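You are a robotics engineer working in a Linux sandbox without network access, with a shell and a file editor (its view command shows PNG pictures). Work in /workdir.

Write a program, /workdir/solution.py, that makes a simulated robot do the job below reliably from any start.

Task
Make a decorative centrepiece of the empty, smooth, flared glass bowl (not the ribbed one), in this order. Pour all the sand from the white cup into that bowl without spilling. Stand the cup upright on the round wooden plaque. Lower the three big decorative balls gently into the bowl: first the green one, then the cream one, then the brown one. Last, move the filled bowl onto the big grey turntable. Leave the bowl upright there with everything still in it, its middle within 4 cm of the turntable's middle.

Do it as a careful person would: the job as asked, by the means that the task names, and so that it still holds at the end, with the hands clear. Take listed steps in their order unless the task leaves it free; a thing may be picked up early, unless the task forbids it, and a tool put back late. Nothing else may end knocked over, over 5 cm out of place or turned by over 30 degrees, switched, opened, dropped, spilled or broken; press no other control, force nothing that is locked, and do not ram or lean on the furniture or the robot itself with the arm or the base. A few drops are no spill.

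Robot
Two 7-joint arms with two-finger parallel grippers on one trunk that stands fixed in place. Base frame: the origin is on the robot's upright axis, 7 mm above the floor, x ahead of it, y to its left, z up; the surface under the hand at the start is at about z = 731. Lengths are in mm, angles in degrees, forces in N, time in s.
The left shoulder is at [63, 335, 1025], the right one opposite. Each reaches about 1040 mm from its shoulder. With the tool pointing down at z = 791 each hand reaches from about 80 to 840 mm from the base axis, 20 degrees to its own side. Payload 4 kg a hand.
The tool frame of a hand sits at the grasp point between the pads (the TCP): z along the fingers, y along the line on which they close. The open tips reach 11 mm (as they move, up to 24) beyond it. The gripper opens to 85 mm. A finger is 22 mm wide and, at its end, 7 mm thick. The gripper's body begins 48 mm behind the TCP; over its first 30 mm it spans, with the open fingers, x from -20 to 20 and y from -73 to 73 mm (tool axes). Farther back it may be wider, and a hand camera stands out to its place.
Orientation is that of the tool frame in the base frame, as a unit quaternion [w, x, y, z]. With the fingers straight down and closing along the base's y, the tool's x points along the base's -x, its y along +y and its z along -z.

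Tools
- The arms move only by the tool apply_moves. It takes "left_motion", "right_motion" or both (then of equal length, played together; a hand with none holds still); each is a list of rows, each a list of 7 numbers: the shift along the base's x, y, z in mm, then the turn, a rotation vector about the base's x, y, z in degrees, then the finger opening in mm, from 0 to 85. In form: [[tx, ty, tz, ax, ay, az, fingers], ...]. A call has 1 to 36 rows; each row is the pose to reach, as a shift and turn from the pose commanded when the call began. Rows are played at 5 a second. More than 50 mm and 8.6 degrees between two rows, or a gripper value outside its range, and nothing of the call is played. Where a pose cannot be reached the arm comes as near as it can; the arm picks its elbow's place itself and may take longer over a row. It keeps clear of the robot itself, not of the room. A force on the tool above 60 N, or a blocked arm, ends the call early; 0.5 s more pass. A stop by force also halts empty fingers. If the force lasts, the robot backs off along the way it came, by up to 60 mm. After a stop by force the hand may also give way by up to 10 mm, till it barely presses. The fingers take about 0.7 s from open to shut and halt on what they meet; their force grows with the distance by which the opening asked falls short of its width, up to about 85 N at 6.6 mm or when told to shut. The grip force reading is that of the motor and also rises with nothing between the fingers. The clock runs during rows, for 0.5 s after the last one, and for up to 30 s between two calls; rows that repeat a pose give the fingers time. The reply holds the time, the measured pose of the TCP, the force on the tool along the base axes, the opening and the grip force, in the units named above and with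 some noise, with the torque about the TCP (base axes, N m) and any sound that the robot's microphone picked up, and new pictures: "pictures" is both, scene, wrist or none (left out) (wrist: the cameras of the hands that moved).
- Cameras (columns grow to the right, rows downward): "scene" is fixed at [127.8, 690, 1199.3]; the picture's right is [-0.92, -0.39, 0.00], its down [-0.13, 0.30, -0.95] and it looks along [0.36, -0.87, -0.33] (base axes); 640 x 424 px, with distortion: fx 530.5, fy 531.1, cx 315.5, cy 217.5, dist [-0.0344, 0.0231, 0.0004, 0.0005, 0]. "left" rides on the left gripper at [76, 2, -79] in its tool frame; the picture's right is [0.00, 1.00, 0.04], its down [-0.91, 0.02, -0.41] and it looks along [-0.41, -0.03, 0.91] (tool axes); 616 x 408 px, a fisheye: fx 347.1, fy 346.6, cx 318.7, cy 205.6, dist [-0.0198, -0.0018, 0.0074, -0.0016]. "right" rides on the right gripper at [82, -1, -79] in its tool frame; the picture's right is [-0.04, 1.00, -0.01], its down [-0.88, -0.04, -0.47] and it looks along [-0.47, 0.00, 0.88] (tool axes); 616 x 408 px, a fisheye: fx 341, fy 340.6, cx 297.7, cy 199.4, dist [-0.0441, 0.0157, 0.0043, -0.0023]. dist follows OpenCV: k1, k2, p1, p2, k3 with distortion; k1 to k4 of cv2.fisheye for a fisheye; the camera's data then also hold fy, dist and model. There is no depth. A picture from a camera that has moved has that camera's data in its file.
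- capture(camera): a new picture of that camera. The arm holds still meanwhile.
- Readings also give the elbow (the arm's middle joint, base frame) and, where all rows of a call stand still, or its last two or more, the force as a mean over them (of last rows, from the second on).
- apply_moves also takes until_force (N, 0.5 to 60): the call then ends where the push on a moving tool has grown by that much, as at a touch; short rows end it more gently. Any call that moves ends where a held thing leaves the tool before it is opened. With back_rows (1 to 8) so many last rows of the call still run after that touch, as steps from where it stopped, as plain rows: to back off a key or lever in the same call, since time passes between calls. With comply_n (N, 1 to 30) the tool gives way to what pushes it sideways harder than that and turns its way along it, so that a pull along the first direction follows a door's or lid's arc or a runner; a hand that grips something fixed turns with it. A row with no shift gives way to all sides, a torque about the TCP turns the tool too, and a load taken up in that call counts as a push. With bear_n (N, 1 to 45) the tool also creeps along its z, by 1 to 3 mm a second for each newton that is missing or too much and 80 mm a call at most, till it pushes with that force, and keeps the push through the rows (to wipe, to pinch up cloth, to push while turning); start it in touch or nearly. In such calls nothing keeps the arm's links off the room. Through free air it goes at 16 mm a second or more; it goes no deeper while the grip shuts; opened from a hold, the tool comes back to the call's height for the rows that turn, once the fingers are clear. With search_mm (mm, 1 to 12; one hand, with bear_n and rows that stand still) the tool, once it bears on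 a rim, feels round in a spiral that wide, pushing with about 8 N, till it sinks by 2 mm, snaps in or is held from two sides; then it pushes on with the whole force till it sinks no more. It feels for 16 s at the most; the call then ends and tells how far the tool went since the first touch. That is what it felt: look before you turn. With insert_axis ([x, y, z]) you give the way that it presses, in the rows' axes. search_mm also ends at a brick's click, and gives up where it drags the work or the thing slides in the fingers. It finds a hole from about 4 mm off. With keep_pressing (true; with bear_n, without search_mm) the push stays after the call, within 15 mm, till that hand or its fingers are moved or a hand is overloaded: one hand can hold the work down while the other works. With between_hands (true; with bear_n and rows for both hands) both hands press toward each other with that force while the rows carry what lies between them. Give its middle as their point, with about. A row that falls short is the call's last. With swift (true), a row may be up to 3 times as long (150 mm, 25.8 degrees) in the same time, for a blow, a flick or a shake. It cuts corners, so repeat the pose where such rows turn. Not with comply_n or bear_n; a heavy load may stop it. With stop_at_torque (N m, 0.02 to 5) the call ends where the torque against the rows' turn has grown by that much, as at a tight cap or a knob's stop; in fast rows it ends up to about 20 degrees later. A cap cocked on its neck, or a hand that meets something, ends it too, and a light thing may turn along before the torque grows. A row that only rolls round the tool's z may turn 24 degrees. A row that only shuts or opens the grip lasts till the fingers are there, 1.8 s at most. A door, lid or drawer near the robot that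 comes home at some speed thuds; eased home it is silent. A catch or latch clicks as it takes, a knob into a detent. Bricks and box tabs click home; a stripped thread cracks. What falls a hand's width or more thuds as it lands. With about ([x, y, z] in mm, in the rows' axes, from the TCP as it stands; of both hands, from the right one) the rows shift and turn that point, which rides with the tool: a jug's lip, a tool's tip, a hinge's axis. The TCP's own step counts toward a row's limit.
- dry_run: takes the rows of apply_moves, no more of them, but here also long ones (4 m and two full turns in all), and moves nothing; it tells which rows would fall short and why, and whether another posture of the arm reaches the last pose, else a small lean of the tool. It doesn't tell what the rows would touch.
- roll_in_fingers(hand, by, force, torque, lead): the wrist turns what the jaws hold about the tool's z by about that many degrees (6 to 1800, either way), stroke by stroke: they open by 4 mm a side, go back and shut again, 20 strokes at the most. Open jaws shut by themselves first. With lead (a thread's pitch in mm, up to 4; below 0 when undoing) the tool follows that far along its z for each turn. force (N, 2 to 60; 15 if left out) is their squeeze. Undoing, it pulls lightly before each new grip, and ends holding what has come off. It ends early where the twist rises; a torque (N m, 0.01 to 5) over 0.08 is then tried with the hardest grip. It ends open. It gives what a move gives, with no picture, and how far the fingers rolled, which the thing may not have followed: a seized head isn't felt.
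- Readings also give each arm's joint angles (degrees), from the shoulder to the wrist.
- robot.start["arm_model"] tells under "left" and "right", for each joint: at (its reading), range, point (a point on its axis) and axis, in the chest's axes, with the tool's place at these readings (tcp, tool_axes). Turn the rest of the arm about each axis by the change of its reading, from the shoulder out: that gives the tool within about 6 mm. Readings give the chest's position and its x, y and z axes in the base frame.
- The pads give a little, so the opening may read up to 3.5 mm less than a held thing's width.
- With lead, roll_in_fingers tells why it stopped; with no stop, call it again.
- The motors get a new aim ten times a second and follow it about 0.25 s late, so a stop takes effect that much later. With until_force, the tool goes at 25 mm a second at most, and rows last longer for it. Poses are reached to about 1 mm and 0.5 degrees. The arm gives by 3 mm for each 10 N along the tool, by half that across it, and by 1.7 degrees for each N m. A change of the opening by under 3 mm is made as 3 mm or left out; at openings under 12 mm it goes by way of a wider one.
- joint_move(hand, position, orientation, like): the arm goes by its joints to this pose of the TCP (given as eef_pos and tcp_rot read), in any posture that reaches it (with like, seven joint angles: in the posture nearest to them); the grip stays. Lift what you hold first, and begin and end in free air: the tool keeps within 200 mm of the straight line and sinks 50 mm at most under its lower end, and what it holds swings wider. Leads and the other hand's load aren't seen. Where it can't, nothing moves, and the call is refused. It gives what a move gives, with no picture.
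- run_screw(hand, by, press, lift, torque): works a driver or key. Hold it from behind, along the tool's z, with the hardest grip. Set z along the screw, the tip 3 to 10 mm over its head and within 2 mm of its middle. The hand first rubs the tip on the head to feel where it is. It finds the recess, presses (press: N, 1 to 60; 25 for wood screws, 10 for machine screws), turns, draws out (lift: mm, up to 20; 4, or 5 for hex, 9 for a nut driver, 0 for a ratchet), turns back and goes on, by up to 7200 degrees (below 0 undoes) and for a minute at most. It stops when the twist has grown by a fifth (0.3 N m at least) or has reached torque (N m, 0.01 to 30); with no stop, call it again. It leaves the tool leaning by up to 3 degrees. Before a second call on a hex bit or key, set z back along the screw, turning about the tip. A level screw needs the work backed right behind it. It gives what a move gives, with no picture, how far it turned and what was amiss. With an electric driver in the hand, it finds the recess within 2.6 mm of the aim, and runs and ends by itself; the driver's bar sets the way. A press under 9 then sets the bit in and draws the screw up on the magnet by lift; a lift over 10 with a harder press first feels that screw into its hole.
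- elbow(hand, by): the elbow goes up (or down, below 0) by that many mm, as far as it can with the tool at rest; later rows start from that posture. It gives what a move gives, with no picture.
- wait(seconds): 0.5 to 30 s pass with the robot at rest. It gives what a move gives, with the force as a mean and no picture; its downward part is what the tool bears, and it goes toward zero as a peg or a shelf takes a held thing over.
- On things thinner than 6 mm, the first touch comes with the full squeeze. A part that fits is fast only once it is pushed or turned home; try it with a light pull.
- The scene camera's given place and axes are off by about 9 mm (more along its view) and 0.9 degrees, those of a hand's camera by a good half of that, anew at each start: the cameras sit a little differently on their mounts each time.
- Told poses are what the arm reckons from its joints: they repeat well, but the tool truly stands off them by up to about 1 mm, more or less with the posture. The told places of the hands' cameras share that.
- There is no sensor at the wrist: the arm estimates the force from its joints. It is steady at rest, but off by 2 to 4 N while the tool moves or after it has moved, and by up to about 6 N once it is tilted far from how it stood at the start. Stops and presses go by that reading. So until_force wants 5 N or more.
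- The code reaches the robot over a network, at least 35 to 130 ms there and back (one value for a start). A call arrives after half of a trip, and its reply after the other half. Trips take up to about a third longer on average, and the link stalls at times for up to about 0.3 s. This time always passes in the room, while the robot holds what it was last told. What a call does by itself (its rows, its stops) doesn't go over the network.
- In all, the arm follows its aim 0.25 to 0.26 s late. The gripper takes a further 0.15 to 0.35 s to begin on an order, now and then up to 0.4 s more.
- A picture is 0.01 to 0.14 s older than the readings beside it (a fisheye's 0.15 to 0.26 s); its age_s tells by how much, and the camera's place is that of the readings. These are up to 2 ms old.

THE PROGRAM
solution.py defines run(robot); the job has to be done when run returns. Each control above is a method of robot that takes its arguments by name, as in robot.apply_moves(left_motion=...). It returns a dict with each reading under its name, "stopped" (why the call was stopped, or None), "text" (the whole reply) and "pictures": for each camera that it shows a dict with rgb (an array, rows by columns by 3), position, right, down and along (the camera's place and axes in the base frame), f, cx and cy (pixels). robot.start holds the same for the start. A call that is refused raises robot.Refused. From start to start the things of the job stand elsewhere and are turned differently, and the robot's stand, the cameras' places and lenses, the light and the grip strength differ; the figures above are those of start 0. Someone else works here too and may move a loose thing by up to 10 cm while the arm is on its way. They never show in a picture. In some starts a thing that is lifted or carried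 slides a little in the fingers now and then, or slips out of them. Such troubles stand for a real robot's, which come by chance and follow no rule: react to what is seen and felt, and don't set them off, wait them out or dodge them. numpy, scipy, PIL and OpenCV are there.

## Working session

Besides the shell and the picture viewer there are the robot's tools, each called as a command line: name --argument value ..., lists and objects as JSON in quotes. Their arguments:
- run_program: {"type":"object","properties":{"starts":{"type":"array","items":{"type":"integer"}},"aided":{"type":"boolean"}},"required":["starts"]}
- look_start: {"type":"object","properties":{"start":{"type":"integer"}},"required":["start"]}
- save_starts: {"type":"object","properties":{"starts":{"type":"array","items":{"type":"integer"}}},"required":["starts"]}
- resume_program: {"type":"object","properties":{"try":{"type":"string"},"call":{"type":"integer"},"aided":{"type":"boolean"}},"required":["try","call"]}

Start 0 reads:
clock: 0.0
left_eef_pos: [342.3, 156.3, 1174.8]
left_tcp_rot: [0.0, 0.0, 1.0, 0.0]
left_ft_force: [0.0, 0.0, 0.0]
left_wrist_torque: [0.0, 0.0, 0.0]
left_opening: 85.1
left_gripper_force: 0.1
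left_joint angles: [28.4, 2.8, -3.2, 80.1, 0.2, 97.1, 148.4]
left_elbow: [80.0, 325.2, 1444.9]
right_eef_pos: [423.7, -178.4, 1123.7]
right_tcp_rot: [0.0, 0.0, 1.0, 0.0]
right_ft_force: [0.0, 0.0, 0.0]
right_wrist_torque: [0.0, 0.0, 0.0]
right_opening: 85.1
right_gripper_force: 0.0
right_joint angles: [-9.9, 15.3, -44.1, 78.8, 10.6, 90.0, 146.9]
right_elbow: [164.0, -355.9, 1432.1]
chest position: [-0.0, -0.0, 1024.9]
chest axes: [[1.0, -0.0001, 0.0], [0.0001, 1.0, 0.0], [0.0, 0.0, 1.0]]
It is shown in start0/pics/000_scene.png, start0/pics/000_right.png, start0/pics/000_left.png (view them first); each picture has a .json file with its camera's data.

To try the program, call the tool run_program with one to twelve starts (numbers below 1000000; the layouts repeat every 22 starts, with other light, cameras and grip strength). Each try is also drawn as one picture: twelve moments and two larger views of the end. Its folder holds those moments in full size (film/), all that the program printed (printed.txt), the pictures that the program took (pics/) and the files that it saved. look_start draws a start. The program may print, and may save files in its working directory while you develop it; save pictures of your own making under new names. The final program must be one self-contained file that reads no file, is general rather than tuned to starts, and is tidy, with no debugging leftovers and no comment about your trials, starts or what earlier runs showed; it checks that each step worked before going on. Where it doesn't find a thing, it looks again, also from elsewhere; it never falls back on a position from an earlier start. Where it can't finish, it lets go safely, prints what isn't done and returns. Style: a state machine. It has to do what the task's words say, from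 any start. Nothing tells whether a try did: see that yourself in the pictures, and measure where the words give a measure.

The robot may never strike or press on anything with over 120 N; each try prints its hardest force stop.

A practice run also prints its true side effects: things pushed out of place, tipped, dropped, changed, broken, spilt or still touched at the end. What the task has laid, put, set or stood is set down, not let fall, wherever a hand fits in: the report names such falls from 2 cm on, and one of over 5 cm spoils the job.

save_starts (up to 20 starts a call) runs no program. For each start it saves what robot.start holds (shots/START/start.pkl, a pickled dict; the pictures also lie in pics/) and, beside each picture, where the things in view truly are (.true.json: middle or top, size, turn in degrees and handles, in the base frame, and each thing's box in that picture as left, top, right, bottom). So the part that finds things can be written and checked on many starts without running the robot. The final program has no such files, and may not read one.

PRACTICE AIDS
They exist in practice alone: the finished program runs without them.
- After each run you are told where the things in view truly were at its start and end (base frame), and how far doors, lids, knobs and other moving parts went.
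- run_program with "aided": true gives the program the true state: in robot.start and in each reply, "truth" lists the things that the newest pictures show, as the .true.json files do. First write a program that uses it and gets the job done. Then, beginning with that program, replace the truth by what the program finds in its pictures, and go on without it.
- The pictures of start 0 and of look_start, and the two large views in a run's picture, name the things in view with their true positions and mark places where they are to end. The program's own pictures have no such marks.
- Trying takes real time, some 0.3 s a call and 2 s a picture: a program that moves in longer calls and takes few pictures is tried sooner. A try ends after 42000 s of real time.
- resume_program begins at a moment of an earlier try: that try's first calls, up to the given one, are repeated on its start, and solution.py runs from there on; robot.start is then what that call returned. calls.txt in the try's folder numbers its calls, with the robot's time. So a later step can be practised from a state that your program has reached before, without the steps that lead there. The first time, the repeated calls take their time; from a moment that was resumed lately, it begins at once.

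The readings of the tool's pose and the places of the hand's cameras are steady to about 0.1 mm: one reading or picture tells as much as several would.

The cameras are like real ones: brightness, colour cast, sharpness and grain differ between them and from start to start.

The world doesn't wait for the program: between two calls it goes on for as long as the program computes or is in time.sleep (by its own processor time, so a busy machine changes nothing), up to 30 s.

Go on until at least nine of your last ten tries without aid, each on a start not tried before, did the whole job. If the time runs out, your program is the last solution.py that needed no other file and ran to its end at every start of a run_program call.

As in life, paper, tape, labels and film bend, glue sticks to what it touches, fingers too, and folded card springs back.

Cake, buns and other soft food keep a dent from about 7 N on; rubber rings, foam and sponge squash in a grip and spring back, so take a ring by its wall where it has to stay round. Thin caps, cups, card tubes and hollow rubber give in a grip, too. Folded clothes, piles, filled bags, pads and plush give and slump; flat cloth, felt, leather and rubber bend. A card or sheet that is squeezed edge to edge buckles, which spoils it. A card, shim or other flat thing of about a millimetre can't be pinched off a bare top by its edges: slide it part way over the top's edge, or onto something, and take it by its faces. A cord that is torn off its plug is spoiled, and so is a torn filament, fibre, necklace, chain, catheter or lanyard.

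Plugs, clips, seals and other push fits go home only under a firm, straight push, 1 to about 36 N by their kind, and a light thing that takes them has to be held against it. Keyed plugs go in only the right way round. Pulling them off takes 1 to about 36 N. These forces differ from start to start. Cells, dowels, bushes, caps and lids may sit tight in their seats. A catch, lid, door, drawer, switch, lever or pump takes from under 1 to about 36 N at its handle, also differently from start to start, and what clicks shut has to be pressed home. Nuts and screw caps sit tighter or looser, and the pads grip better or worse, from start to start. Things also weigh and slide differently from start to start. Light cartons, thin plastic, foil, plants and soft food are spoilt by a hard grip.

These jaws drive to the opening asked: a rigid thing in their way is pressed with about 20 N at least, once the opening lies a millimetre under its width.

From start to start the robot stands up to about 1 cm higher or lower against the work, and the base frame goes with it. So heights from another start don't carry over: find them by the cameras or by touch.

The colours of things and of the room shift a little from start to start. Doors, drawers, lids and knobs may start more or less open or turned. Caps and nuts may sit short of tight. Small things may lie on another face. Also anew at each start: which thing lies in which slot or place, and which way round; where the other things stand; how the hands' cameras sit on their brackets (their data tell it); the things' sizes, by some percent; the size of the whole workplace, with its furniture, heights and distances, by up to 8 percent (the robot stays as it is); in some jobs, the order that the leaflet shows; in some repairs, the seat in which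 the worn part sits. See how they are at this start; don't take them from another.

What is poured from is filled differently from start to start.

```bash
cd /workdir && ls -laR . | head -50 && cat start0/pics/*.json; nproc; free -g; python3 -c "import cv2, numpy, scipy; print(cv2.__version__, numpy.__version__, scipy.__version__)"; pip list 2>/dev/null
```

```text
.:
total 16
drwxr-xr-x  4 agent agent 4096 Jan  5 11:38 .
drwxr-xr-x 22 root  root  4096 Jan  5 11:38 ..
drwxr-xr-x  2 agent agent 4096 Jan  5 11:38 pics
drwxr-xr-x  3 agent agent 4096 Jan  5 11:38 start0

./pics:
total 8
drwxr-xr-x 2 agent agent 4096 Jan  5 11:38 .
drwxr-xr-x 4 agent agent 4096 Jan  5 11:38 ..

./start0:
total 12
drwxr-xr-x 3 agent agent 4096 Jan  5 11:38 .
drwxr-xr-x 4 agent agent 4096 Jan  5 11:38 ..
drwxr-xr-x 2 agent agent 4096 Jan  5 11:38 pics

./start0/pics:
total 1188
drwxr-xr-x 2 agent agent   4096 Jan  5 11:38 .
drwxr-xr-x 3 agent agent   4096 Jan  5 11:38 ..
-rw-r--r-- 1 agent agent    276 Jan  1  1970 000_left.json
-rw-r--r-- 1 agent agent 407794 Jan  1  1970 000_left.png
-rw-r--r-- 1 agent agent    274 Jan  1  1970 000_right.json
-rw-r--r-- 1 agent agent 370060 Jan  1  1970 000_right.png
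-rw-r--r-- 1 agent agent    272 Jan  1  1970 000_scene.json
-rw-r--r-- 1 agent agent 413423 Jan  1  1970 000_scene.png
{"position": [266.4, 156.7, 1253.5], "right": [-0.0042, 0.9994, -0.0359], "down": [0.9138, 0.0185, 0.4058], "along": [0.4061, -0.0311, -0.9133], "f": 347.1, "cx": 318.7, "cy": 205.6, "fy": 346.6, "dist": [-0.0198, -0.0018, 0.0074, -0.0016], "model": "fisheye", "age_s": 0.195}{"position": [341.0, -179.3, 1201.7], "right": [0.0367, 0.9992, 0.0149], "down": [0.8827, -0.0394, 0.4682], "along": [0.4685, -0.004, -0.8834], "f": 341.0, "cx": 297.7, "cy": 199.4, "fy": 340.6, "dist": [-0.0441, 0.0157, 0.0043, -0.0023], "model": "fisheye", "age_s": 0.174}{"position": [127.8, 690.0, 1199.3], "right": [-0.9224, -0.3862, 0.0], "down": [-0.126, 0.3009, -0.9453], "along": [0.365, -0.872, -0.3262], "f": 530.5, "cx": 315.5, "cy": 217.5, "fy": 531.1, "dist": [-0.0344, 0.0231, 0.0004, 0.0005, 0], "model": "radial", "age_s": 0.118}2
               total        used        free      shared  buff/cache   available
Mem:               3           0           3           0           0           3
Swap:              0           0           0
4.12.0 2.3.5 1.16.1
```

View /workdir/start0/pics/000_scene.png

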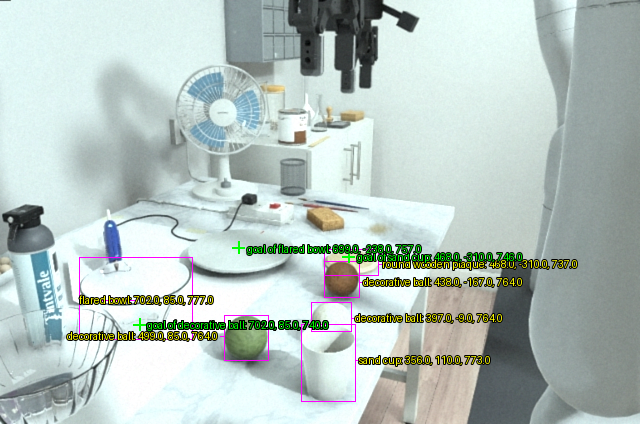

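View /workdir/start0/pics/000_right.png

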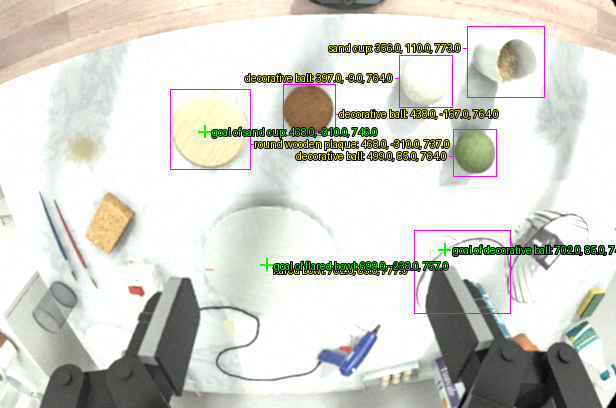

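View /workdir/start0/pics/000_left.png

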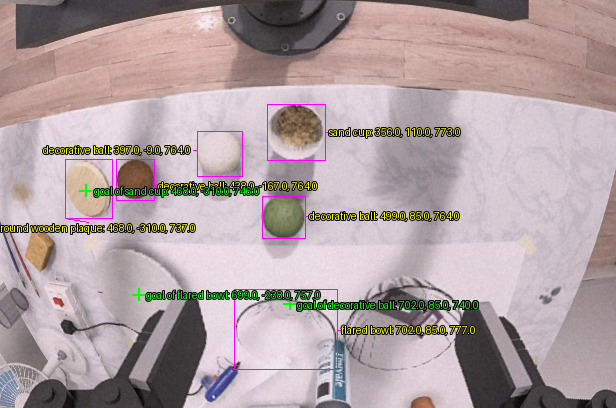

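save_starts --starts '[0,1,2,3,4,5,6,7,8,9,10,11,12,13,14,15,16,17,18,19]'

```text
shots/0: start.pkl, pics/000_scene.true.json, pics/000_right.true.json, pics/000_left.true.json
shots/1: start.pkl, pics/000_scene.true.json, pics/000_right.true.json, pics/000_left.true.json
shots/2: start.pkl, pics/000_scene.true.json, pics/000_right.true.json, pics/000_left.true.json
shots/3: start.pkl, pics/000_scene.true.json, pics/000_right.true.json, pics/000_left.true.json
shots/4: start.pkl, pics/000_scene.true.json, pics/000_right.true.json, pics/000_left.true.json
shots/5: start.pkl, pics/000_scene.true.json, pics/000_right.true.json, pics/000_left.true.json
shots/6: start.pkl, pics/000_scene.true.json, pics/000_right.true.json, pics/000_left.true.json
shots/7: start.pkl, pics/000_scene.true.json, pics/000_right.true.json, pics/000_left.true.json
shots/8: start.pkl, pics/000_scene.true.json, pics/000_right.true.json, pics/000_left.true.json
shots/9: start.pkl, pics/000_scene.true.json, pics/000_right.true.json, pics/000_left.true.json
shots/10: start.pkl, pics/000_scene.true.json, pics/000_right.true.json, pics/000_left.true.json
shots/11: start.pkl, pics/000_scene.true.json, pics/000_right.true.json, pics/000_left.true.json
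shots/12: start.pkl, pics/000_scene.true.json, pics/000_right.true.json, pics/000_left.true.json
shots/13: start.pkl, pics/000_scene.true.json, pics/000_right.true.json, pics/000_left.true.json
shots/14: start.pkl, pics/000_scene.true.json, pics/000_right.true.json, pics/000_left.true.json
shots/15: start.pkl, pics/000_scene.true.json, pics/000_right.true.json, pics/000_left.true.json
shots/16: start.pkl, pics/000_scene.true.json, pics/000_right.true.json, pics/000_left.true.json
shots/17: start.pkl, pics/000_scene.true.json, pics/000_right.true.json, pics/000_left.true.json
shots/18: start.pkl, pics/000_scene.true.json, pics/000_right.true.json, pics/000_left.true.json
shots/19: start.pkl, pics/000_scene.true.json, pics/000_right.true.json, pics/000_left.true.json
```

save_starts --starts '[20,21,22,23,24,25,26,27,28,29,30,31,32,33,34,35,36,37,38,39]'

```text
shots/20: start.pkl, pics/000_scene.true.json, pics/000_right.true.json, pics/000_left.true.json
shots/21: start.pkl, pics/000_scene.true.json, pics/000_right.true.json, pics/000_left.true.json
shots/22: start.pkl, pics/000_scene.true.json, pics/000_right.true.json, pics/000_left.true.json
shots/23: start.pkl, pics/000_scene.true.json, pics/000_right.true.json, pics/000_left.true.json
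shots/24: start.pkl, pics/000_scene.true.json, pics/000_right.true.json, pics/000_left.true.json
shots/25: start.pkl, pics/000_scene.true.json, pics/000_right.true.json, pics/000_left.true.json
shots/26: start.pkl, pics/000_scene.true.json, pics/000_right.true.json, pics/000_left.true.json
shots/27: start.pkl, pics/000_scene.true.json, pics/000_right.true.json, pics/000_left.true.json
shots/28: start.pkl, pics/000_scene.true.json, pics/000_right.true.json, pics/000_left.true.json
shots/29: start.pkl, pics/000_scene.true.json, pics/000_right.true.json, pics/000_left.true.json
shots/30: start.pkl, pics/000_scene.true.json, pics/000_right.true.json, pics/000_left.true.json
shots/31: start.pkl, pics/000_scene.true.json, pics/000_right.true.json, pics/000_left.true.json
shots/32: start.pkl, pics/000_scene.true.json, pics/000_right.true.json, pics/000_left.true.json
shots/33: start.pkl, pics/000_scene.true.json, pics/000_right.true.json, pics/000_left.true.json
shots/34: start.pkl, pics/000_scene.true.json, pics/000_right.true.json, pics/000_left.true.json
shots/35: start.pkl, pics/000_scene.true.json, pics/000_right.true.json, pics/000_left.true.json
shots/36: start.pkl, pics/000_scene.true.json, pics/000_right.true.json, pics/000_left.true.json
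shots/37: start.pkl, pics/000_scene.true.json, pics/000_right.true.json, pics/000_left.true.json
shots/38: start.pkl, pics/000_scene.true.json, pics/000_right.true.json, pics/000_left.true.json
shots/39: start.pkl, pics/000_scene.true.json, pics/000_right.true.json, pics/000_left.true.json
```

```bash
cd /workdir && mkdir -p dev && cat > dev/truth.py <<'EOF'
import json,pickle,glob,os
def truth(s):
    out=[]
    for c in ('left','right','scene'):
        p=f'/workdir/shots/{s}/pics/000_{c}.true.json'
        if not os.path.exists(p): continue
        for t in json.load(open(p))['things']:
            k=(t['name'],tuple(t.get('centre',t.get('top'))))
            if k not in [ (u['name'],tuple(u.get('centre',u.get('top')))) for u in out]: out.append(t)
    return out
def start(s): return pickle.load(open(f'/workdir/shots/{s}/start.pkl','rb'))
if __name__=='__main__':
    for s in range(24):
        d=start(s)
        print(s,'L',d['left_eef_pos'],'R',d['right_eef_pos'],'cam',d['pictures']['scene']['position'])
        print('    ',' | '.join(f"{t['name'].split()[-1]} {[int(v) for v in t.get('centre',t.get('top'))]} {[int(v) for v in t['size']][(0 if 'ball' not in t['name'] else 2):]}" for t in truth(s)).replace(', ',','))
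EOF
python3 dev/truth.py
```

```text
0 L [342.3, 156.3, 1174.8] R [423.7, -178.4, 1123.7] cam [ 127.8  690.  1199.3]
     cup [356,110,773] [74,72,83] | bowl [702,85,777] [175,175,91] | plaque [468,-310,737] [117,117,12] | ball [499,85,764] [66] | ball [397,-9,764] [66] | ball [438,-167,764] [66] | turntable [699,-238,757] [214,214]
1 L [410.2, 207.9, 1132.3] R [430.9, -161.3, 1133.1] cam [ 574.8 1043.3 1192.2]
     cup [521,453,832] [78,76,88] | bowl [798,64,836] [184,184,96] | plaque [502,-293,794] [123,123,12] | ball [552,124,823] [70] | ball [483,-4,823] [70] | ball [505,-136,823] [70] | turntable [768,-276,815] [226,226]
2 L [539.5, 69.1, 1120.2] R [438.6, -321.2, 1125.0] cam [ 316.5  675.  1084. ]Traceback (most recent call last):
  File "/workdir/dev/truth.py", line 16, in <module>
    print('    ',' | '.join(f"{t['name'].split()[-1]} {[int(v) for v in t.get('centre',t.get('top'))]} {[int(v) for v in t['size']][(0 if 'ball' not in t['name'] else 2):]}" for t in truth(s)).replace(', ',','))
                 ~~~~~~~~~~^^^^^^^^^^^^^^^^^^^^^^^^^^^^^^^^^^^^^^^^^^^^^^^^^^^^^^^^^^^^^^^^^^^^^^^^^^^^^^^^^^^^^^^^^^^^^^^^^^^^^^^^^^^^^^^^^^^^^^^^^^^^^^^^^^^^^^^^^^^^^^^^^^^^^^^^^^^^^^^^^^^^^
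  File "/workdir/dev/truth.py", line 16, in <genexpr>
    print('    ',' | '.join(f"{t['name'].split()[-1]} {[int(v) for v in t.get('centre',t.get('top'))]} {[int(v) for v in t['size']][(0 if 'ball' not in t['name'] else 2):]}" for t in truth(s)).replace(', ',','))
                                                                                                                         ~^^^^^^^^
KeyError: 'size'
```

```bash
cd /workdir && sed -i "s/t\['size'\]/t.get('size',[0,0,0])/" dev/truth.py && python3 dev/truth.py; cat shots/2/pics/*.true.json | head -c 1500
```

```text
0 L [342.3, 156.3, 1174.8] R [423.7, -178.4, 1123.7] cam [ 127.8  690.  1199.3]
     cup [356,110,773] [74,72,83] | bowl [702,85,777] [175,175,91] | plaque [468,-310,737] [117,117,12] | ball [499,85,764] [66] | ball [397,-9,764] [66] | ball [438,-167,764] [66] | turntable [699,-238,757] [214,214]
1 L [410.2, 207.9, 1132.3] R [430.9, -161.3, 1133.1] cam [ 574.8 1043.3 1192.2]
     cup [521,453,832] [78,76,88] | bowl [798,64,836] [184,184,96] | plaque [502,-293,794] [123,123,12] | ball [552,124,823] [70] | ball [483,-4,823] [70] | ball [505,-136,823] [70] | turntable [768,-276,815] [226,226]
2 L [539.5, 69.1, 1120.2] R [438.6, -321.2, 1125.0] cam [ 316.5  675.  1084. ]
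     cup [425,90,788] [74,72,83] | bowl [675,-70,792] [175,175,91] | plaque [495,-464,752] [117,117,12] | ball [549,77,779] [66] | ball [459,-91,779] [66] | ball [498,-245,779] [66] | turntable [716,-337,772] [214,214] | trigger [790,-190,941] [0,0,0] | bowl [765,190,789] [210,210,85] | can [761,-182,857] [64,64,221]
3 L [385.4, 249.6, 1195.9] R [362.7, -98.1, 1177.1] cam [ 906.5 1048.8 1238.8]
     cup [290,545,852] [80,78,90] | bowl [724,153,857] [189,189,99] | plaque [429,-296,814] [127,127,13] | ball [539,233,843] [72] | ball [416,81,843] [72] | ball [557,-143,843] [72] | turntable [749,-197,836] [232,232]
4 L [405.8, 215.7, 1147.3] R [357.7, -117.0, 1147.2] cam [ 866.8  898.  1194.2]
     cup [423,418,845] [80,78,90] | bowl [730,113,850] [189,189,99] | plaque [404,-362,807] [126,126,13] | ball [526,156,836] [72] | ball [421,115,836] [72] | ball [501,-176,836] [72] | turntable [740,-237,828] [232,232]
5 L [310.0, 213.4, 1247.4] R [445.5, -113.1, 1133.0] cam [ 324.   905.  1317.6]
     cup [410,395,830] [79,77,88] | bowl [685,126,835] [186,186,97] | plaque [545,-314,792] [124,124,12] | ball [497,216,821] [70] | ball [461,48,821] [70] | ball [494,-128,821] [70] | turntable [774,-163,814] [227,227]
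6 L [403.4, 220.8, 1160.1] R [454.1, -74.0, 1113.3] cam [  87.5  912.3 1375.4]
     cup [518,501,769] [73,71,82] | bowl [734,116,774] [173,173,90] | plaque [467,-302,734] [115,115,12] | ball [536,150,761] [65] | ball [419,91,761] [65] | ball [490,-146,761] [65] | turntable [752,-203,754] [212,212]
7 L [398.3, 230.8, 1146.6] R [356.1, -121.5, 1146.7] cam [ 412.5  814.4 1184.1]
     cup [379,264,844] [80,78,90] | bowl [736,161,849] [189,189,99] | plaque [494,-374,805] [127,127,13] | ball [540,267,835] [72] | ball [371,146,835] [72] | ball [442,-99,835] [72] | turntable [737,-190,827] [232,232]
8 L [348.9, 140.3, 1203.3] R [350.5, -135.4, 1181.1] cam [ 501.8  775.9 1327.8]
     cup [567,251,840] [80,78,90] | bowl [742,49,845] [189,189,99] | plaque [377,-431,802] [127,127,13] | ball [546,125,831] [72] | ball [368,64,831] [72] | ball [427,-198,831] [72] | turntable [707,-300,824] [232,232]
9 L [414.4, 198.7, 1162.1] R [363.0, -99.9, 1160.3] cam [ 674.8  873.7 1237.2]
     cup [457,309,770] [72,70,81] | bowl [776,55,774] [171,171,89] | plaque [528,-323,735] [114,114,11] | ball [622,226,761] [65] | ball [486,122,761] [65] | ball [568,-191,761] [65] | turntable [736,-258,754] [209,209]
10 L [415.5, 197.3, 1149.8] R [358.7, -113.2, 1196.0] cam [ 995.2  687.4 1306.9]
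     cup [615,269,847] [80,78,90] | bowl [804,61,852] [189,189,99] | plaque [417,-363,809] [127,127,13] | ball [601,119,838] [72] | ball [458,70,838] [72] | ball [461,-75,838] [72] | turntable [756,-286,831] [232,232]
11 L [419.3, 189.0, 1138.6] R [427.7, -168.3, 1138.9] cam [1117.4 -698.2 1376.6]
     cup [488,452,837] [79,77,89] | bowl [810,96,842] [187,187,98] | plaque [496,-350,799] [125,125,12] | ball [589,237,828] [71] | ball [536,-49,828] [71] | ball [576,-170,828] [71] | turntable [817,-250,821] [229,229]
12 L [382.8, 255.5, 1147.9] R [366.0, -86.6, 1180.2] cam [ 147.5  830.8 1170.3]
     cup [367,238,845] [80,78,90] | bowl [730,167,850] [189,189,99] | plaque [533,-224,807] [127,127,13] | ball [528,169,836] [72] | ball [405,45,836] [72] | ball [442,-62,836] [72] | turntable [737,-184,829] [232,232]
13 L [376.6, 263.6, 1167.6] R [373.1, -47.6, 1116.9] cam [ 872.2  965.7 1323.2]
     cup [511,484,816] [78,76,87] | bowl [725,158,820] [184,184,96] | plaque [495,-227,778] [123,123,12] | ball [537,276,807] [70] | ball [406,199,807] [70] | ball [453,-50,807] [70] | turntable [725,-182,799] [225,225]
14 L [376.4, 263.3, 1157.6] R [435.0, -148.9, 1118.3] cam [ 136.9 -777.4 1335.1]
     cup [468,374,817] [78,76,88] | bowl [793,113,822] [184,184,96] | plaque [497,-363,780] [123,123,12] | ball [604,220,808] [70] | ball [448,161,808] [70] | ball [492,-129,808] [70] | turntable [773,-228,801] [226,226]
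15 L [393.6, 238.3, 1183.7] R [363.1, -97.2, 1152.3] cam [ 803.2  944.  1288.1]
     cup [399,434,771] [73,72,83] | bowl [760,135,775] [174,174,91] | plaque [472,-295,735] [116,116,12] | ball [538,207,762] [66] | ball [481,40,762] [66] | ball [526,-106,762] [66] | turntable [767,-187,756] [213,213]
16 L [420.0, 188.2, 1110.3] R [404.1, -220.6, 1168.1] cam [ 944.9  721.  1284.8]
     cup [463,268,785] [74,72,83] | bowl [697,50,789] [174,174,91] | plaque [508,-320,749] [116,116,12] | ball [511,67,776] [66] | ball [379,-47,776] [66] | ball [433,-182,776] [66] | turntable [687,-272,770] [213,213] | trigger [798,152,938] [0,0,0] | bowl [694,256,786] [209,209,85]
17 L [429.1, 165.3, 1086.9] R [412.3, -203.9, 1158.3] cam [ 327.7  929.5 1247.9]
     cup [473,370,748] [70,69,79] | bowl [729,4,752] [167,167,87] | plaque [519,-322,714] [111,111,11] | ball [570,25,740] [63] | ball [443,-29,740] [63] | ball [468,-152,740] [63] | turntable [694,-302,733] [204,204]
18 L [436.4, 144.2, 1117.2] R [417.2, -192.4, 1147.8] cam [ 979.   816.7 1113.9]
     cup [559,369,816] [78,76,88] | bowl [743,-11,821] [184,184,96] | plaque [465,-404,778] [123,123,12] | ball [548,93,807] [70] | ball [434,-13,807] [70] | ball [459,-239,807] [70] | turntable [690,-348,800] [226,226] | trigger [837,83,978] [0,0,0]
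19 L [398.9, 229.2, 1160.3] R [445.8, -112.5, 1108.2] cam [ 480.3  836.  1279.9]
     cup [502,228,761] [71,70,80] | bowl [689,175,766] [169,169,88] | plaque [514,-214,727] [113,113,11] | ball [533,130,753] [64] | ball [402,66,753] [64] | ball [437,-41,753] [64] | turntable [713,-136,747] [206,206]
20 L [356.4, 119.8, 1148.0] R [397.5, -231.6, 1146.8] cam [1123.5  939.8 1298.2]
     cup [495,259,772] [73,72,82] | bowl [700,-7,776] [173,173,91] | plaque [366,-404,736] [116,116,12] | ball [533,104,763] [66] | ball [431,83,763] [66] | ball [458,-197,763] [66] | turntable [681,-269,757] [212,212]
21 L [413.3, 201.3, 1164.8] R [440.9, -131.6, 1123.7] cam [ 150.1  969.5 1212. ]
     cup [532,427,752] [71,69,80] | bowl [698,54,757] [167,167,87] | plaque [501,-271,718] [112,112,11] | ball [543,260,744] [63] | ball [391,58,744] [63] | ball [417,-129,744] [63] | turntable [679,-256,738] [205,205]
22 L [435.3, 147.2, 1143.4] R [348.0, -142.3, 1186.8] cam [ 495.9 -943.5 1316. ]
     cup [356,110,773] [74,72,83] | bowl [702,85,777] [175,175,91] | plaque [468,-310,737] [117,117,12] | ball [499,85,764] [66] | ball [397,-9,764] [66] | ball [438,-167,764] [66] | turntable [699,-238,757] [214,214]
23 L [391.6, 241.4, 1165.1] R [423.5, -178.3, 1132.6] cam [ 628.9 1031.6 1255.3]
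     cup [521,453,832] [78,76,88] | bowl [798,64,836] [184,184,96] | plaque [502,-293,794] [123,123,12] | ball [552,124,823] [70] | ball [483,-4,823] [70] | ball [505,-136,823] [70] | turntable [768,-276,815] [226,226]
{"time_s": 0.0, "things": [{"name": "sand cup", "centre": [425.0, 90.0, 788.0], "size": [74.0, 72.0, 83.0], "yaw": 12.0, "tilt": 0, "foot_top_z": [746.0, 829.0], "box": [284, -6, 360, 61]}, {"name": "flared bowl", "centre": [675.0, -70.0, 792.0], "size": [175.0, 175.0, 91.0], "yaw": 178.0, "tilt": 0, "foot_top_z": [746.0, 838.0], "box": [145, 186, 278, 306]}, {"name": "round wooden plaque", "centre": [495.0, -464.0, 752.0], "size": [117.0, 117.0, 12.0], "yaw": -25.0, "tilt": 0, "foot_top_z": [746.0, 758.0], "box": [-9, 102, 38, 174]}, {"name": "decorative ball", "centre": [549.0, 77.0, 779.0], "size": [66.0, 66.0, 66.0], "yaw": -20.0, "tilt": 0, "foot_top_z": [746.0, 812.0], "box": [289, 104, 344, 158]}, {"name": "decorative ball", "centre": [459.0, -91.0, 779.0], "size": [66.0, 66.0, 66.0], "yaw": -79.0, "tilt": 0, "foot_top_z": [746.0, 812.0], "box": [147, 46, 205, 104]}, {"name": "decorative ball", "centre": [498.0, -245.0, 779.0], "size": [66.0, 66.0, 66.0], "yaw": -5.0, "tilt": 0, "foot_top_z": [746.0, 812.0], "box": [64, 97, 111, 150]}, {"name": "turntable", "top": [716.0, -337.0, 772.0], "size": [214.0, 214.0], "yaw": -94.0}, {"name": "black can trigger", "centre": [790.0, -190.0, 941.0], "moves": "turns", "axis": [0.26, 0.97, 0.0], "pivot": [781.0, -188.0, 951.0], "now": -0.0, "shut_open": [0.0, 17.0]}, {"name": "ribbed bowl", "centre": [765.0, 190.0, 789.0], "size": [210.0, 210.0, 85.0], "yaw": -94.0, "tilt": 0, "foot_top_z": [746.0, 832.0], "box": [333, 216, 480, 34
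```

```bash
cd /workdir && cat > dev/mont.py <<'EOF'
import sys,cv2,numpy as np
def mont(ims,cols,out,labels=None,scale=1):
    h=max(i.shape[0] for i in ims);w=max(i.shape[1] for i in ims)
    rows=(len(ims)+cols-1)//cols
    M=np.zeros((rows*h,cols*w,3),np.uint8)
    for k,i in enumerate(ims):
        if i.ndim==2: i=np.dstack([i]*3)
        y,x=(k//cols)*h,(k%cols)*w
        M[y:y+i.shape[0],x:x+i.shape[1]]=i
        if labels: cv2.putText(M,str(labels[k]),(x+4,y+16),0,0.55,(0,0,255),2)
    if scale!=1: M=cv2.resize(M,None,fx=scale,fy=scale,interpolation=cv2.INTER_AREA if scale<1 else cv2.INTER_CUBIC)
    cv2.imwrite(out,M)
if __name__=='__main__':
    out,cols,scale=sys.argv[1],int(sys.argv[2]),float(sys.argv[3])
    fs=sys.argv[4:]
    mont([cv2.imread(f) for f in fs],cols,out,['/'.join(f.split('/')[-3::2]) for f in fs],scale)
EOF
mkdir -p v; python3 dev/mont.py v/a.png 3 1 shots/{0,1,2,3}/pics/000_{scene,right,left}.png;python3 dev/mont.py v/b.png 3 1 shots/{4,5,6,7,8,9,10,11,12,13,14,15}/pics/000_left.png
```

```text
(no output)
```

View /workdir/v/a.png

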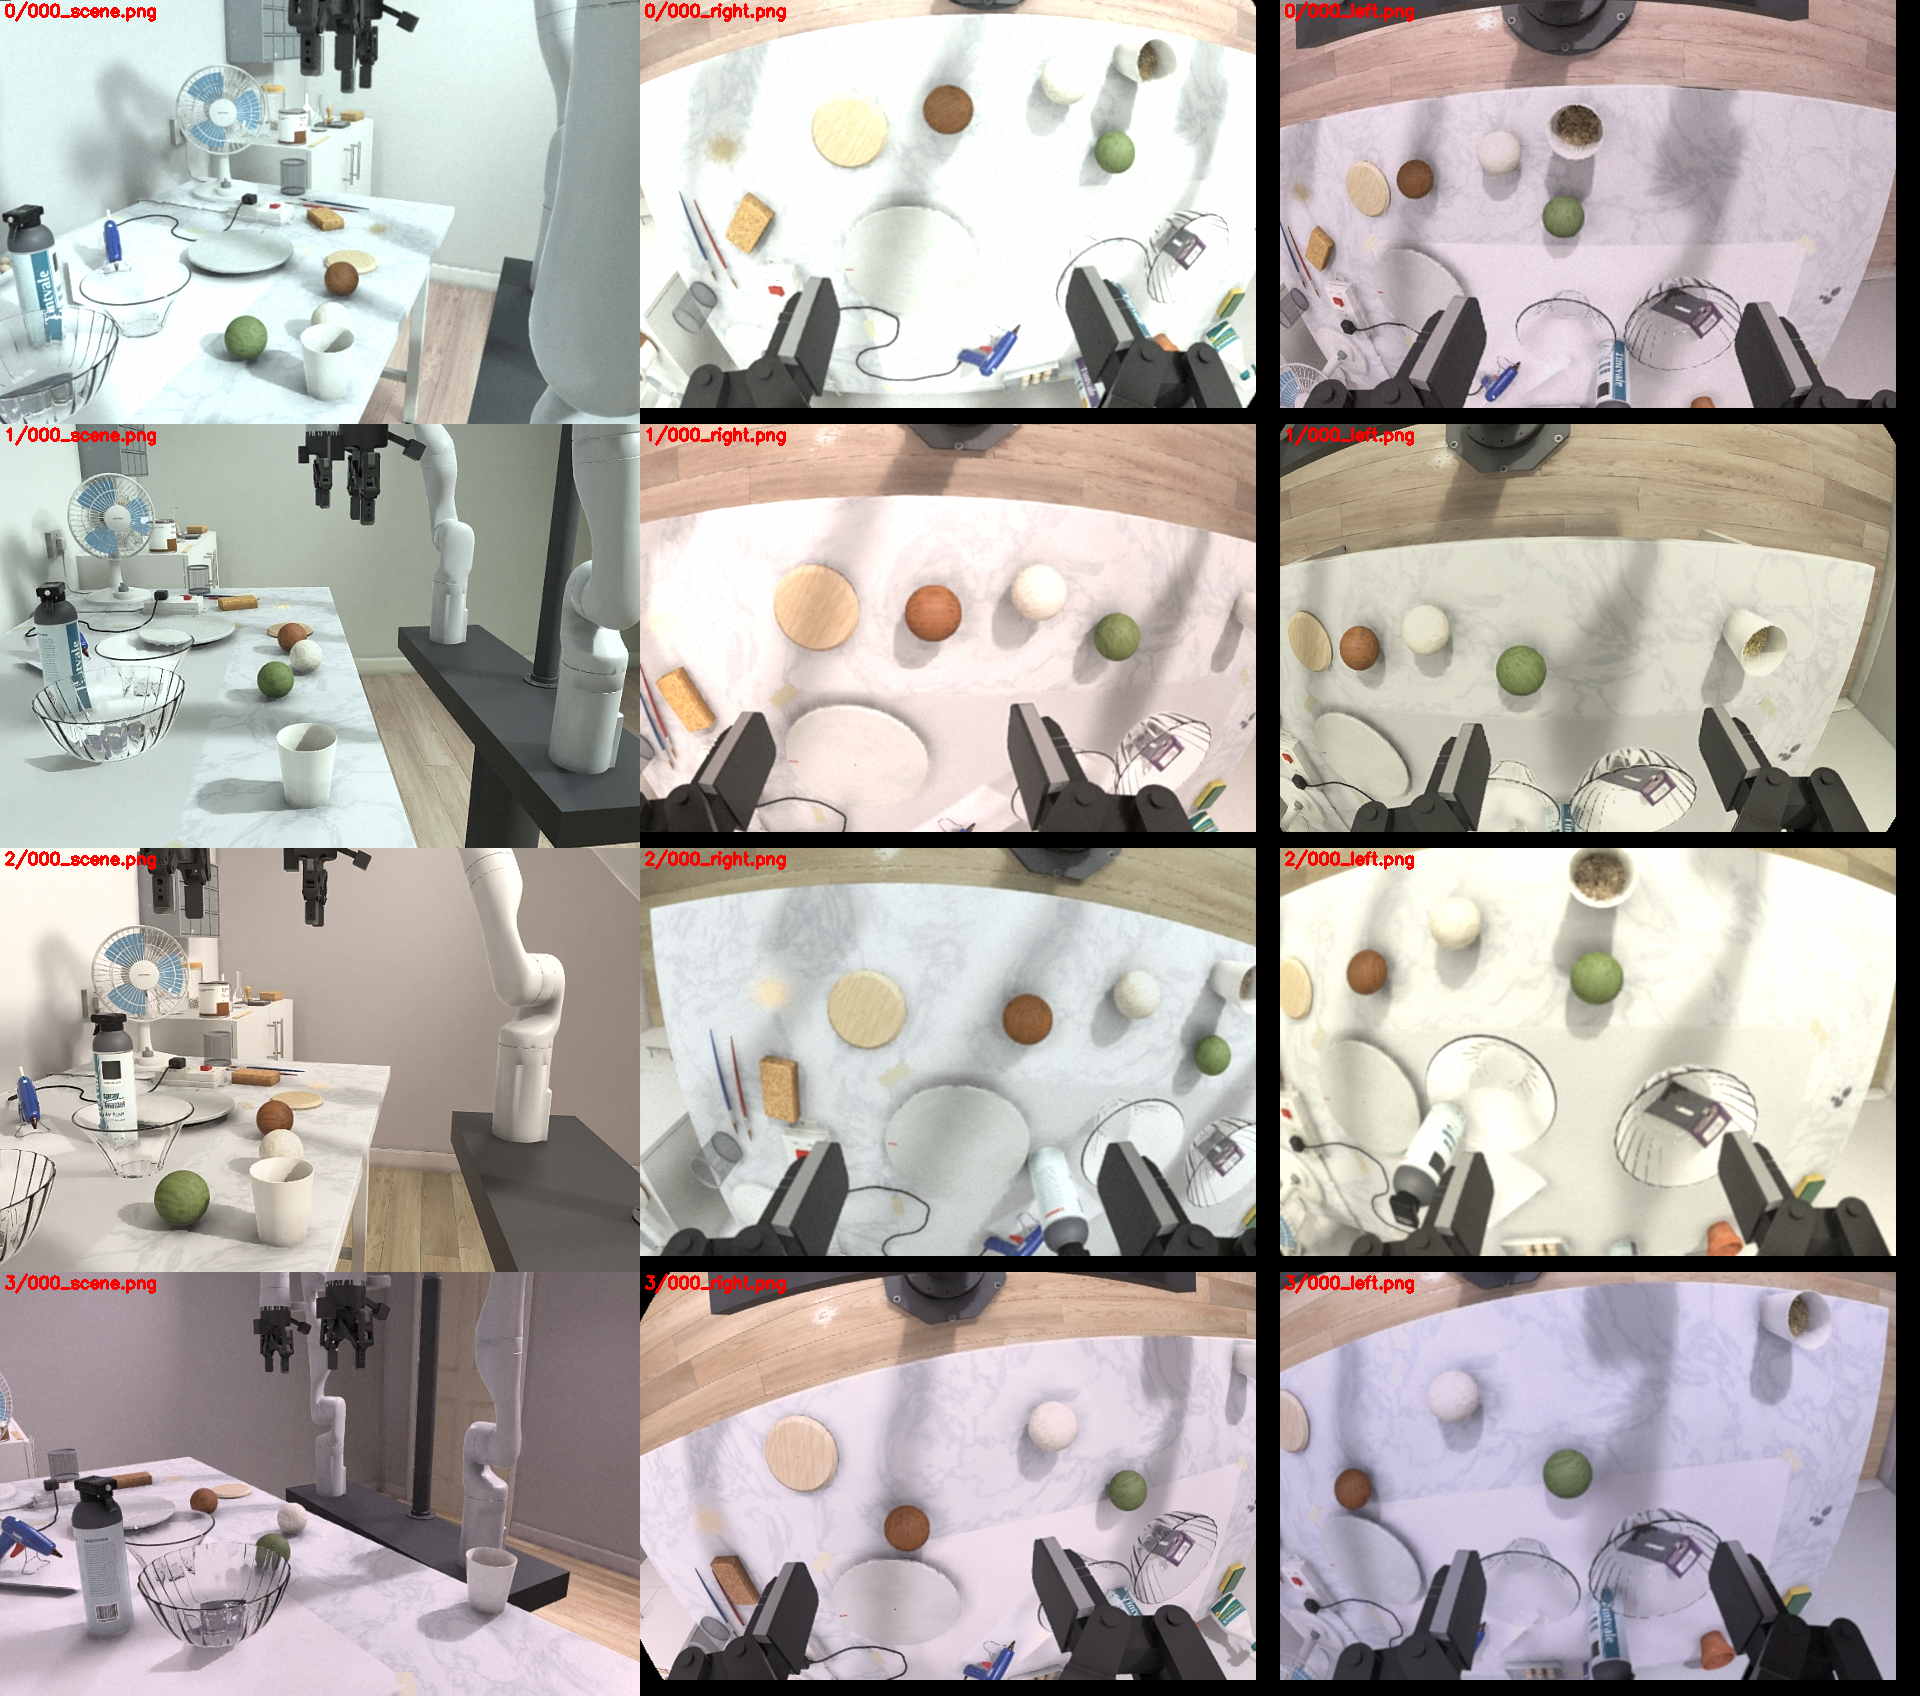

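View /workdir/v/b.png

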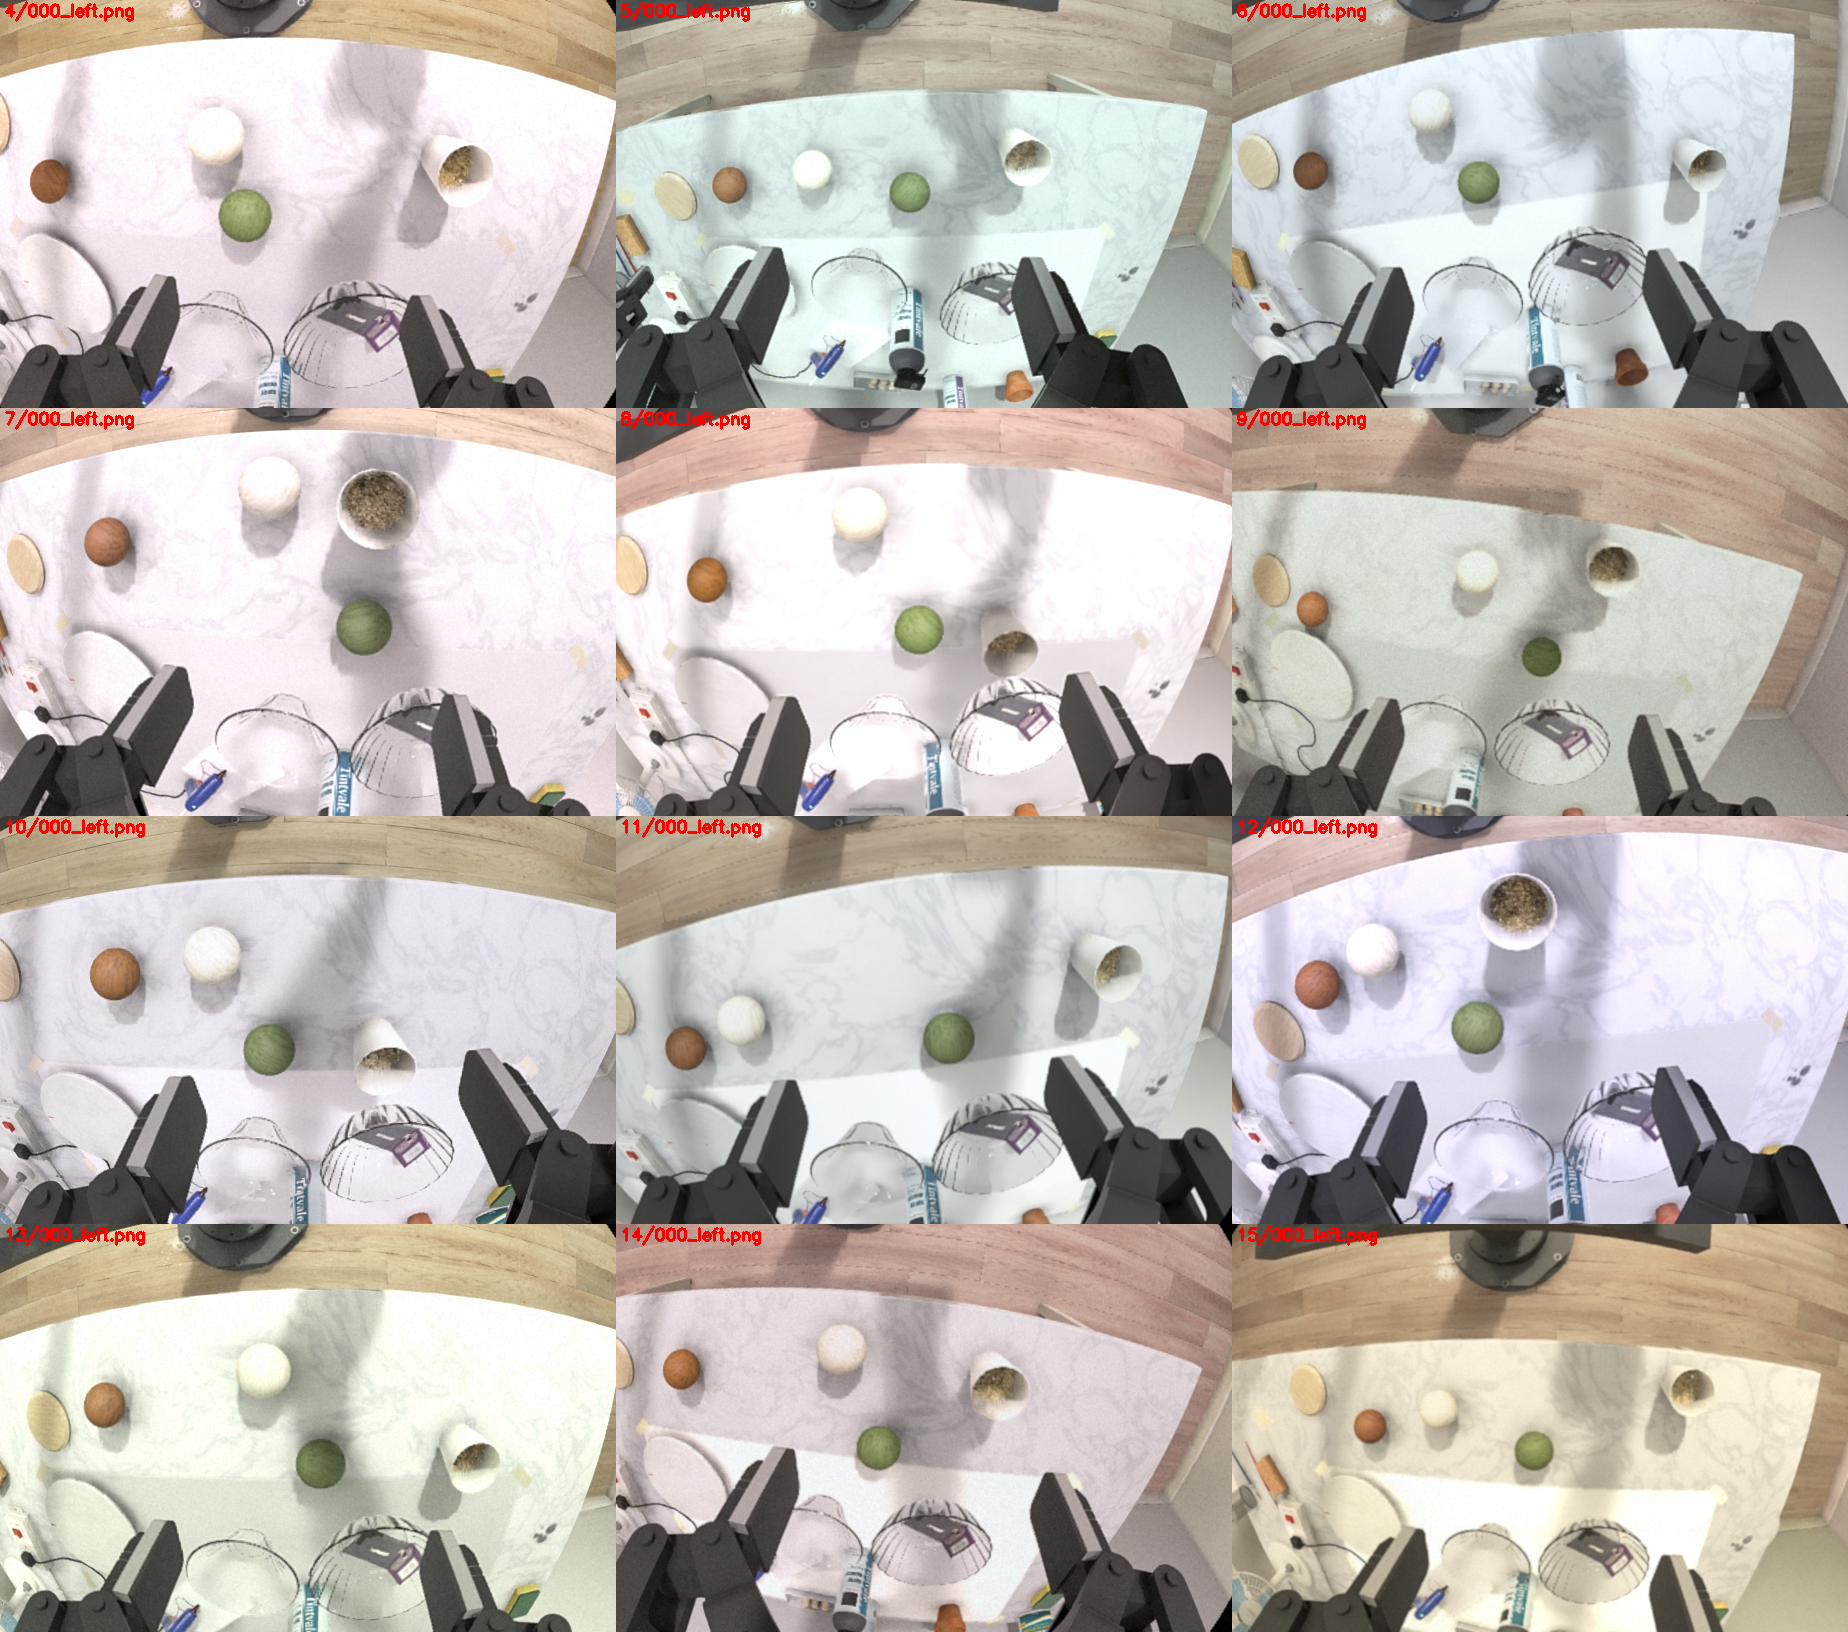

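```bash
cd /workdir && python3 dev/mont.py v/a.png 3 1 shots/{16,17,18,19,20,21}/pics/000_left.png shots/{16,18,22}/pics/000_scene.png
cat > solution.py <<'EOF'
import numpy as np, pickle, time
from scipy.spatial.transform import Rotation as Rot
def R_of(q): return Rot.from_quat([q[1],q[2],q[3],q[0]])
class A:
    def __init__(s,robot):
        s.r=robot; s.last=robot.start
        s.p={h:np.array(robot.start[h+'_eef_pos']) for h in('left','right')}
        s.R={h:R_of(robot.start[h+'_tcp_rot']) for h in('left','right')}
    def go(s,h,p,R,g=85,**k):
        d=np.array(p)-s.p[h]; w=(R*s.R[h].inv()).as_rotvec(degrees=True)
        n=int(max(np.linalg.norm(d)/40,np.linalg.norm(w)/7))+1
        rows=[[*(d*i/n),*(w*i/n),g] for i in range(1,n+1)]
        s.last=s.r.apply_moves(**{h+'_motion':rows},**k)
        s.p[h]=np.array(p,float); s.R[h]=R
        print(h,np.round(p),s.last[h+'_eef_pos'],s.last[h+'_joint angles'],s.last['stopped'],s.last['clock'])
        return s.last
def ori(az,tilt):
    return Rot.from_euler('z',az,degrees=True)*Rot.from_euler('y',-tilt,degrees=True)*R_of([0,0,1,0])
def run(robot):
    print([m for m in dir(robot) if not m.startswith('_')])
    print(robot.start['truth'])
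    T={t['name']:t for t in robot.start['truth']} if isinstance(robot.start['truth'],list) else None
    a=A(robot)
    b=np.array(T['flared bowl']['centre']); c=np.array(T['sand cup']['centre'])
    print(robot.dry_run(left_motion=[[300,0,-100,0,0,0,85],[900,0,-100,0,0,0,85]]))
    print(robot.dry_run(left_motion=[[100,0,-100,0,0,0,85]]))
    r=a.go('left',[b[0]-50,b[1],b[2]+250],ori(0,0),pictures='both')
    print({k:v for k,v in r.items() if k!='pictures'})
    r=robot.capture(camera='left'); print({k:v for k,v in r.items() if k not in('pictures','truth')}, r['pictures'].keys())
    a.go('left',[b[0]-30,b[1],b[2]+130],ori(0,0)); robot.capture(camera='left')
    a.go('left',[b[0]-130,b[1],b[2]+110],ori(0,25)); robot.capture(camera='left')
    a.go('left',[b[0]-140,b[1]-60,b[2]+90],ori(20,45)); robot.capture(camera='left')
    a.go('left',[c[0]+50,c[1],c[2]+200],ori(0,0)); robot.capture(camera='left')
    a.go('left',[c[0],c[1],c[2]+110],ori(0,0)); robot.capture(camera='left')
    a.go('left',[c[0],c[1]+130,c[2]+90],ori(-90,45)); robot.capture(camera='left');robot.capture(camera='scene')
    a.go('left',[c[0],c[1]+130,c[2]+90],ori(-90,45),g=0); robot.wait(seconds=1); robot.capture(camera='left');robot.capture(camera='scene')
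    t=np.array(T['turntable']['top'])
    a.go('right',[t[0]-50,t[1],t[2]+200],ori(0,0)); robot.capture(camera='right')
EOF
```

```text
(no output)
```

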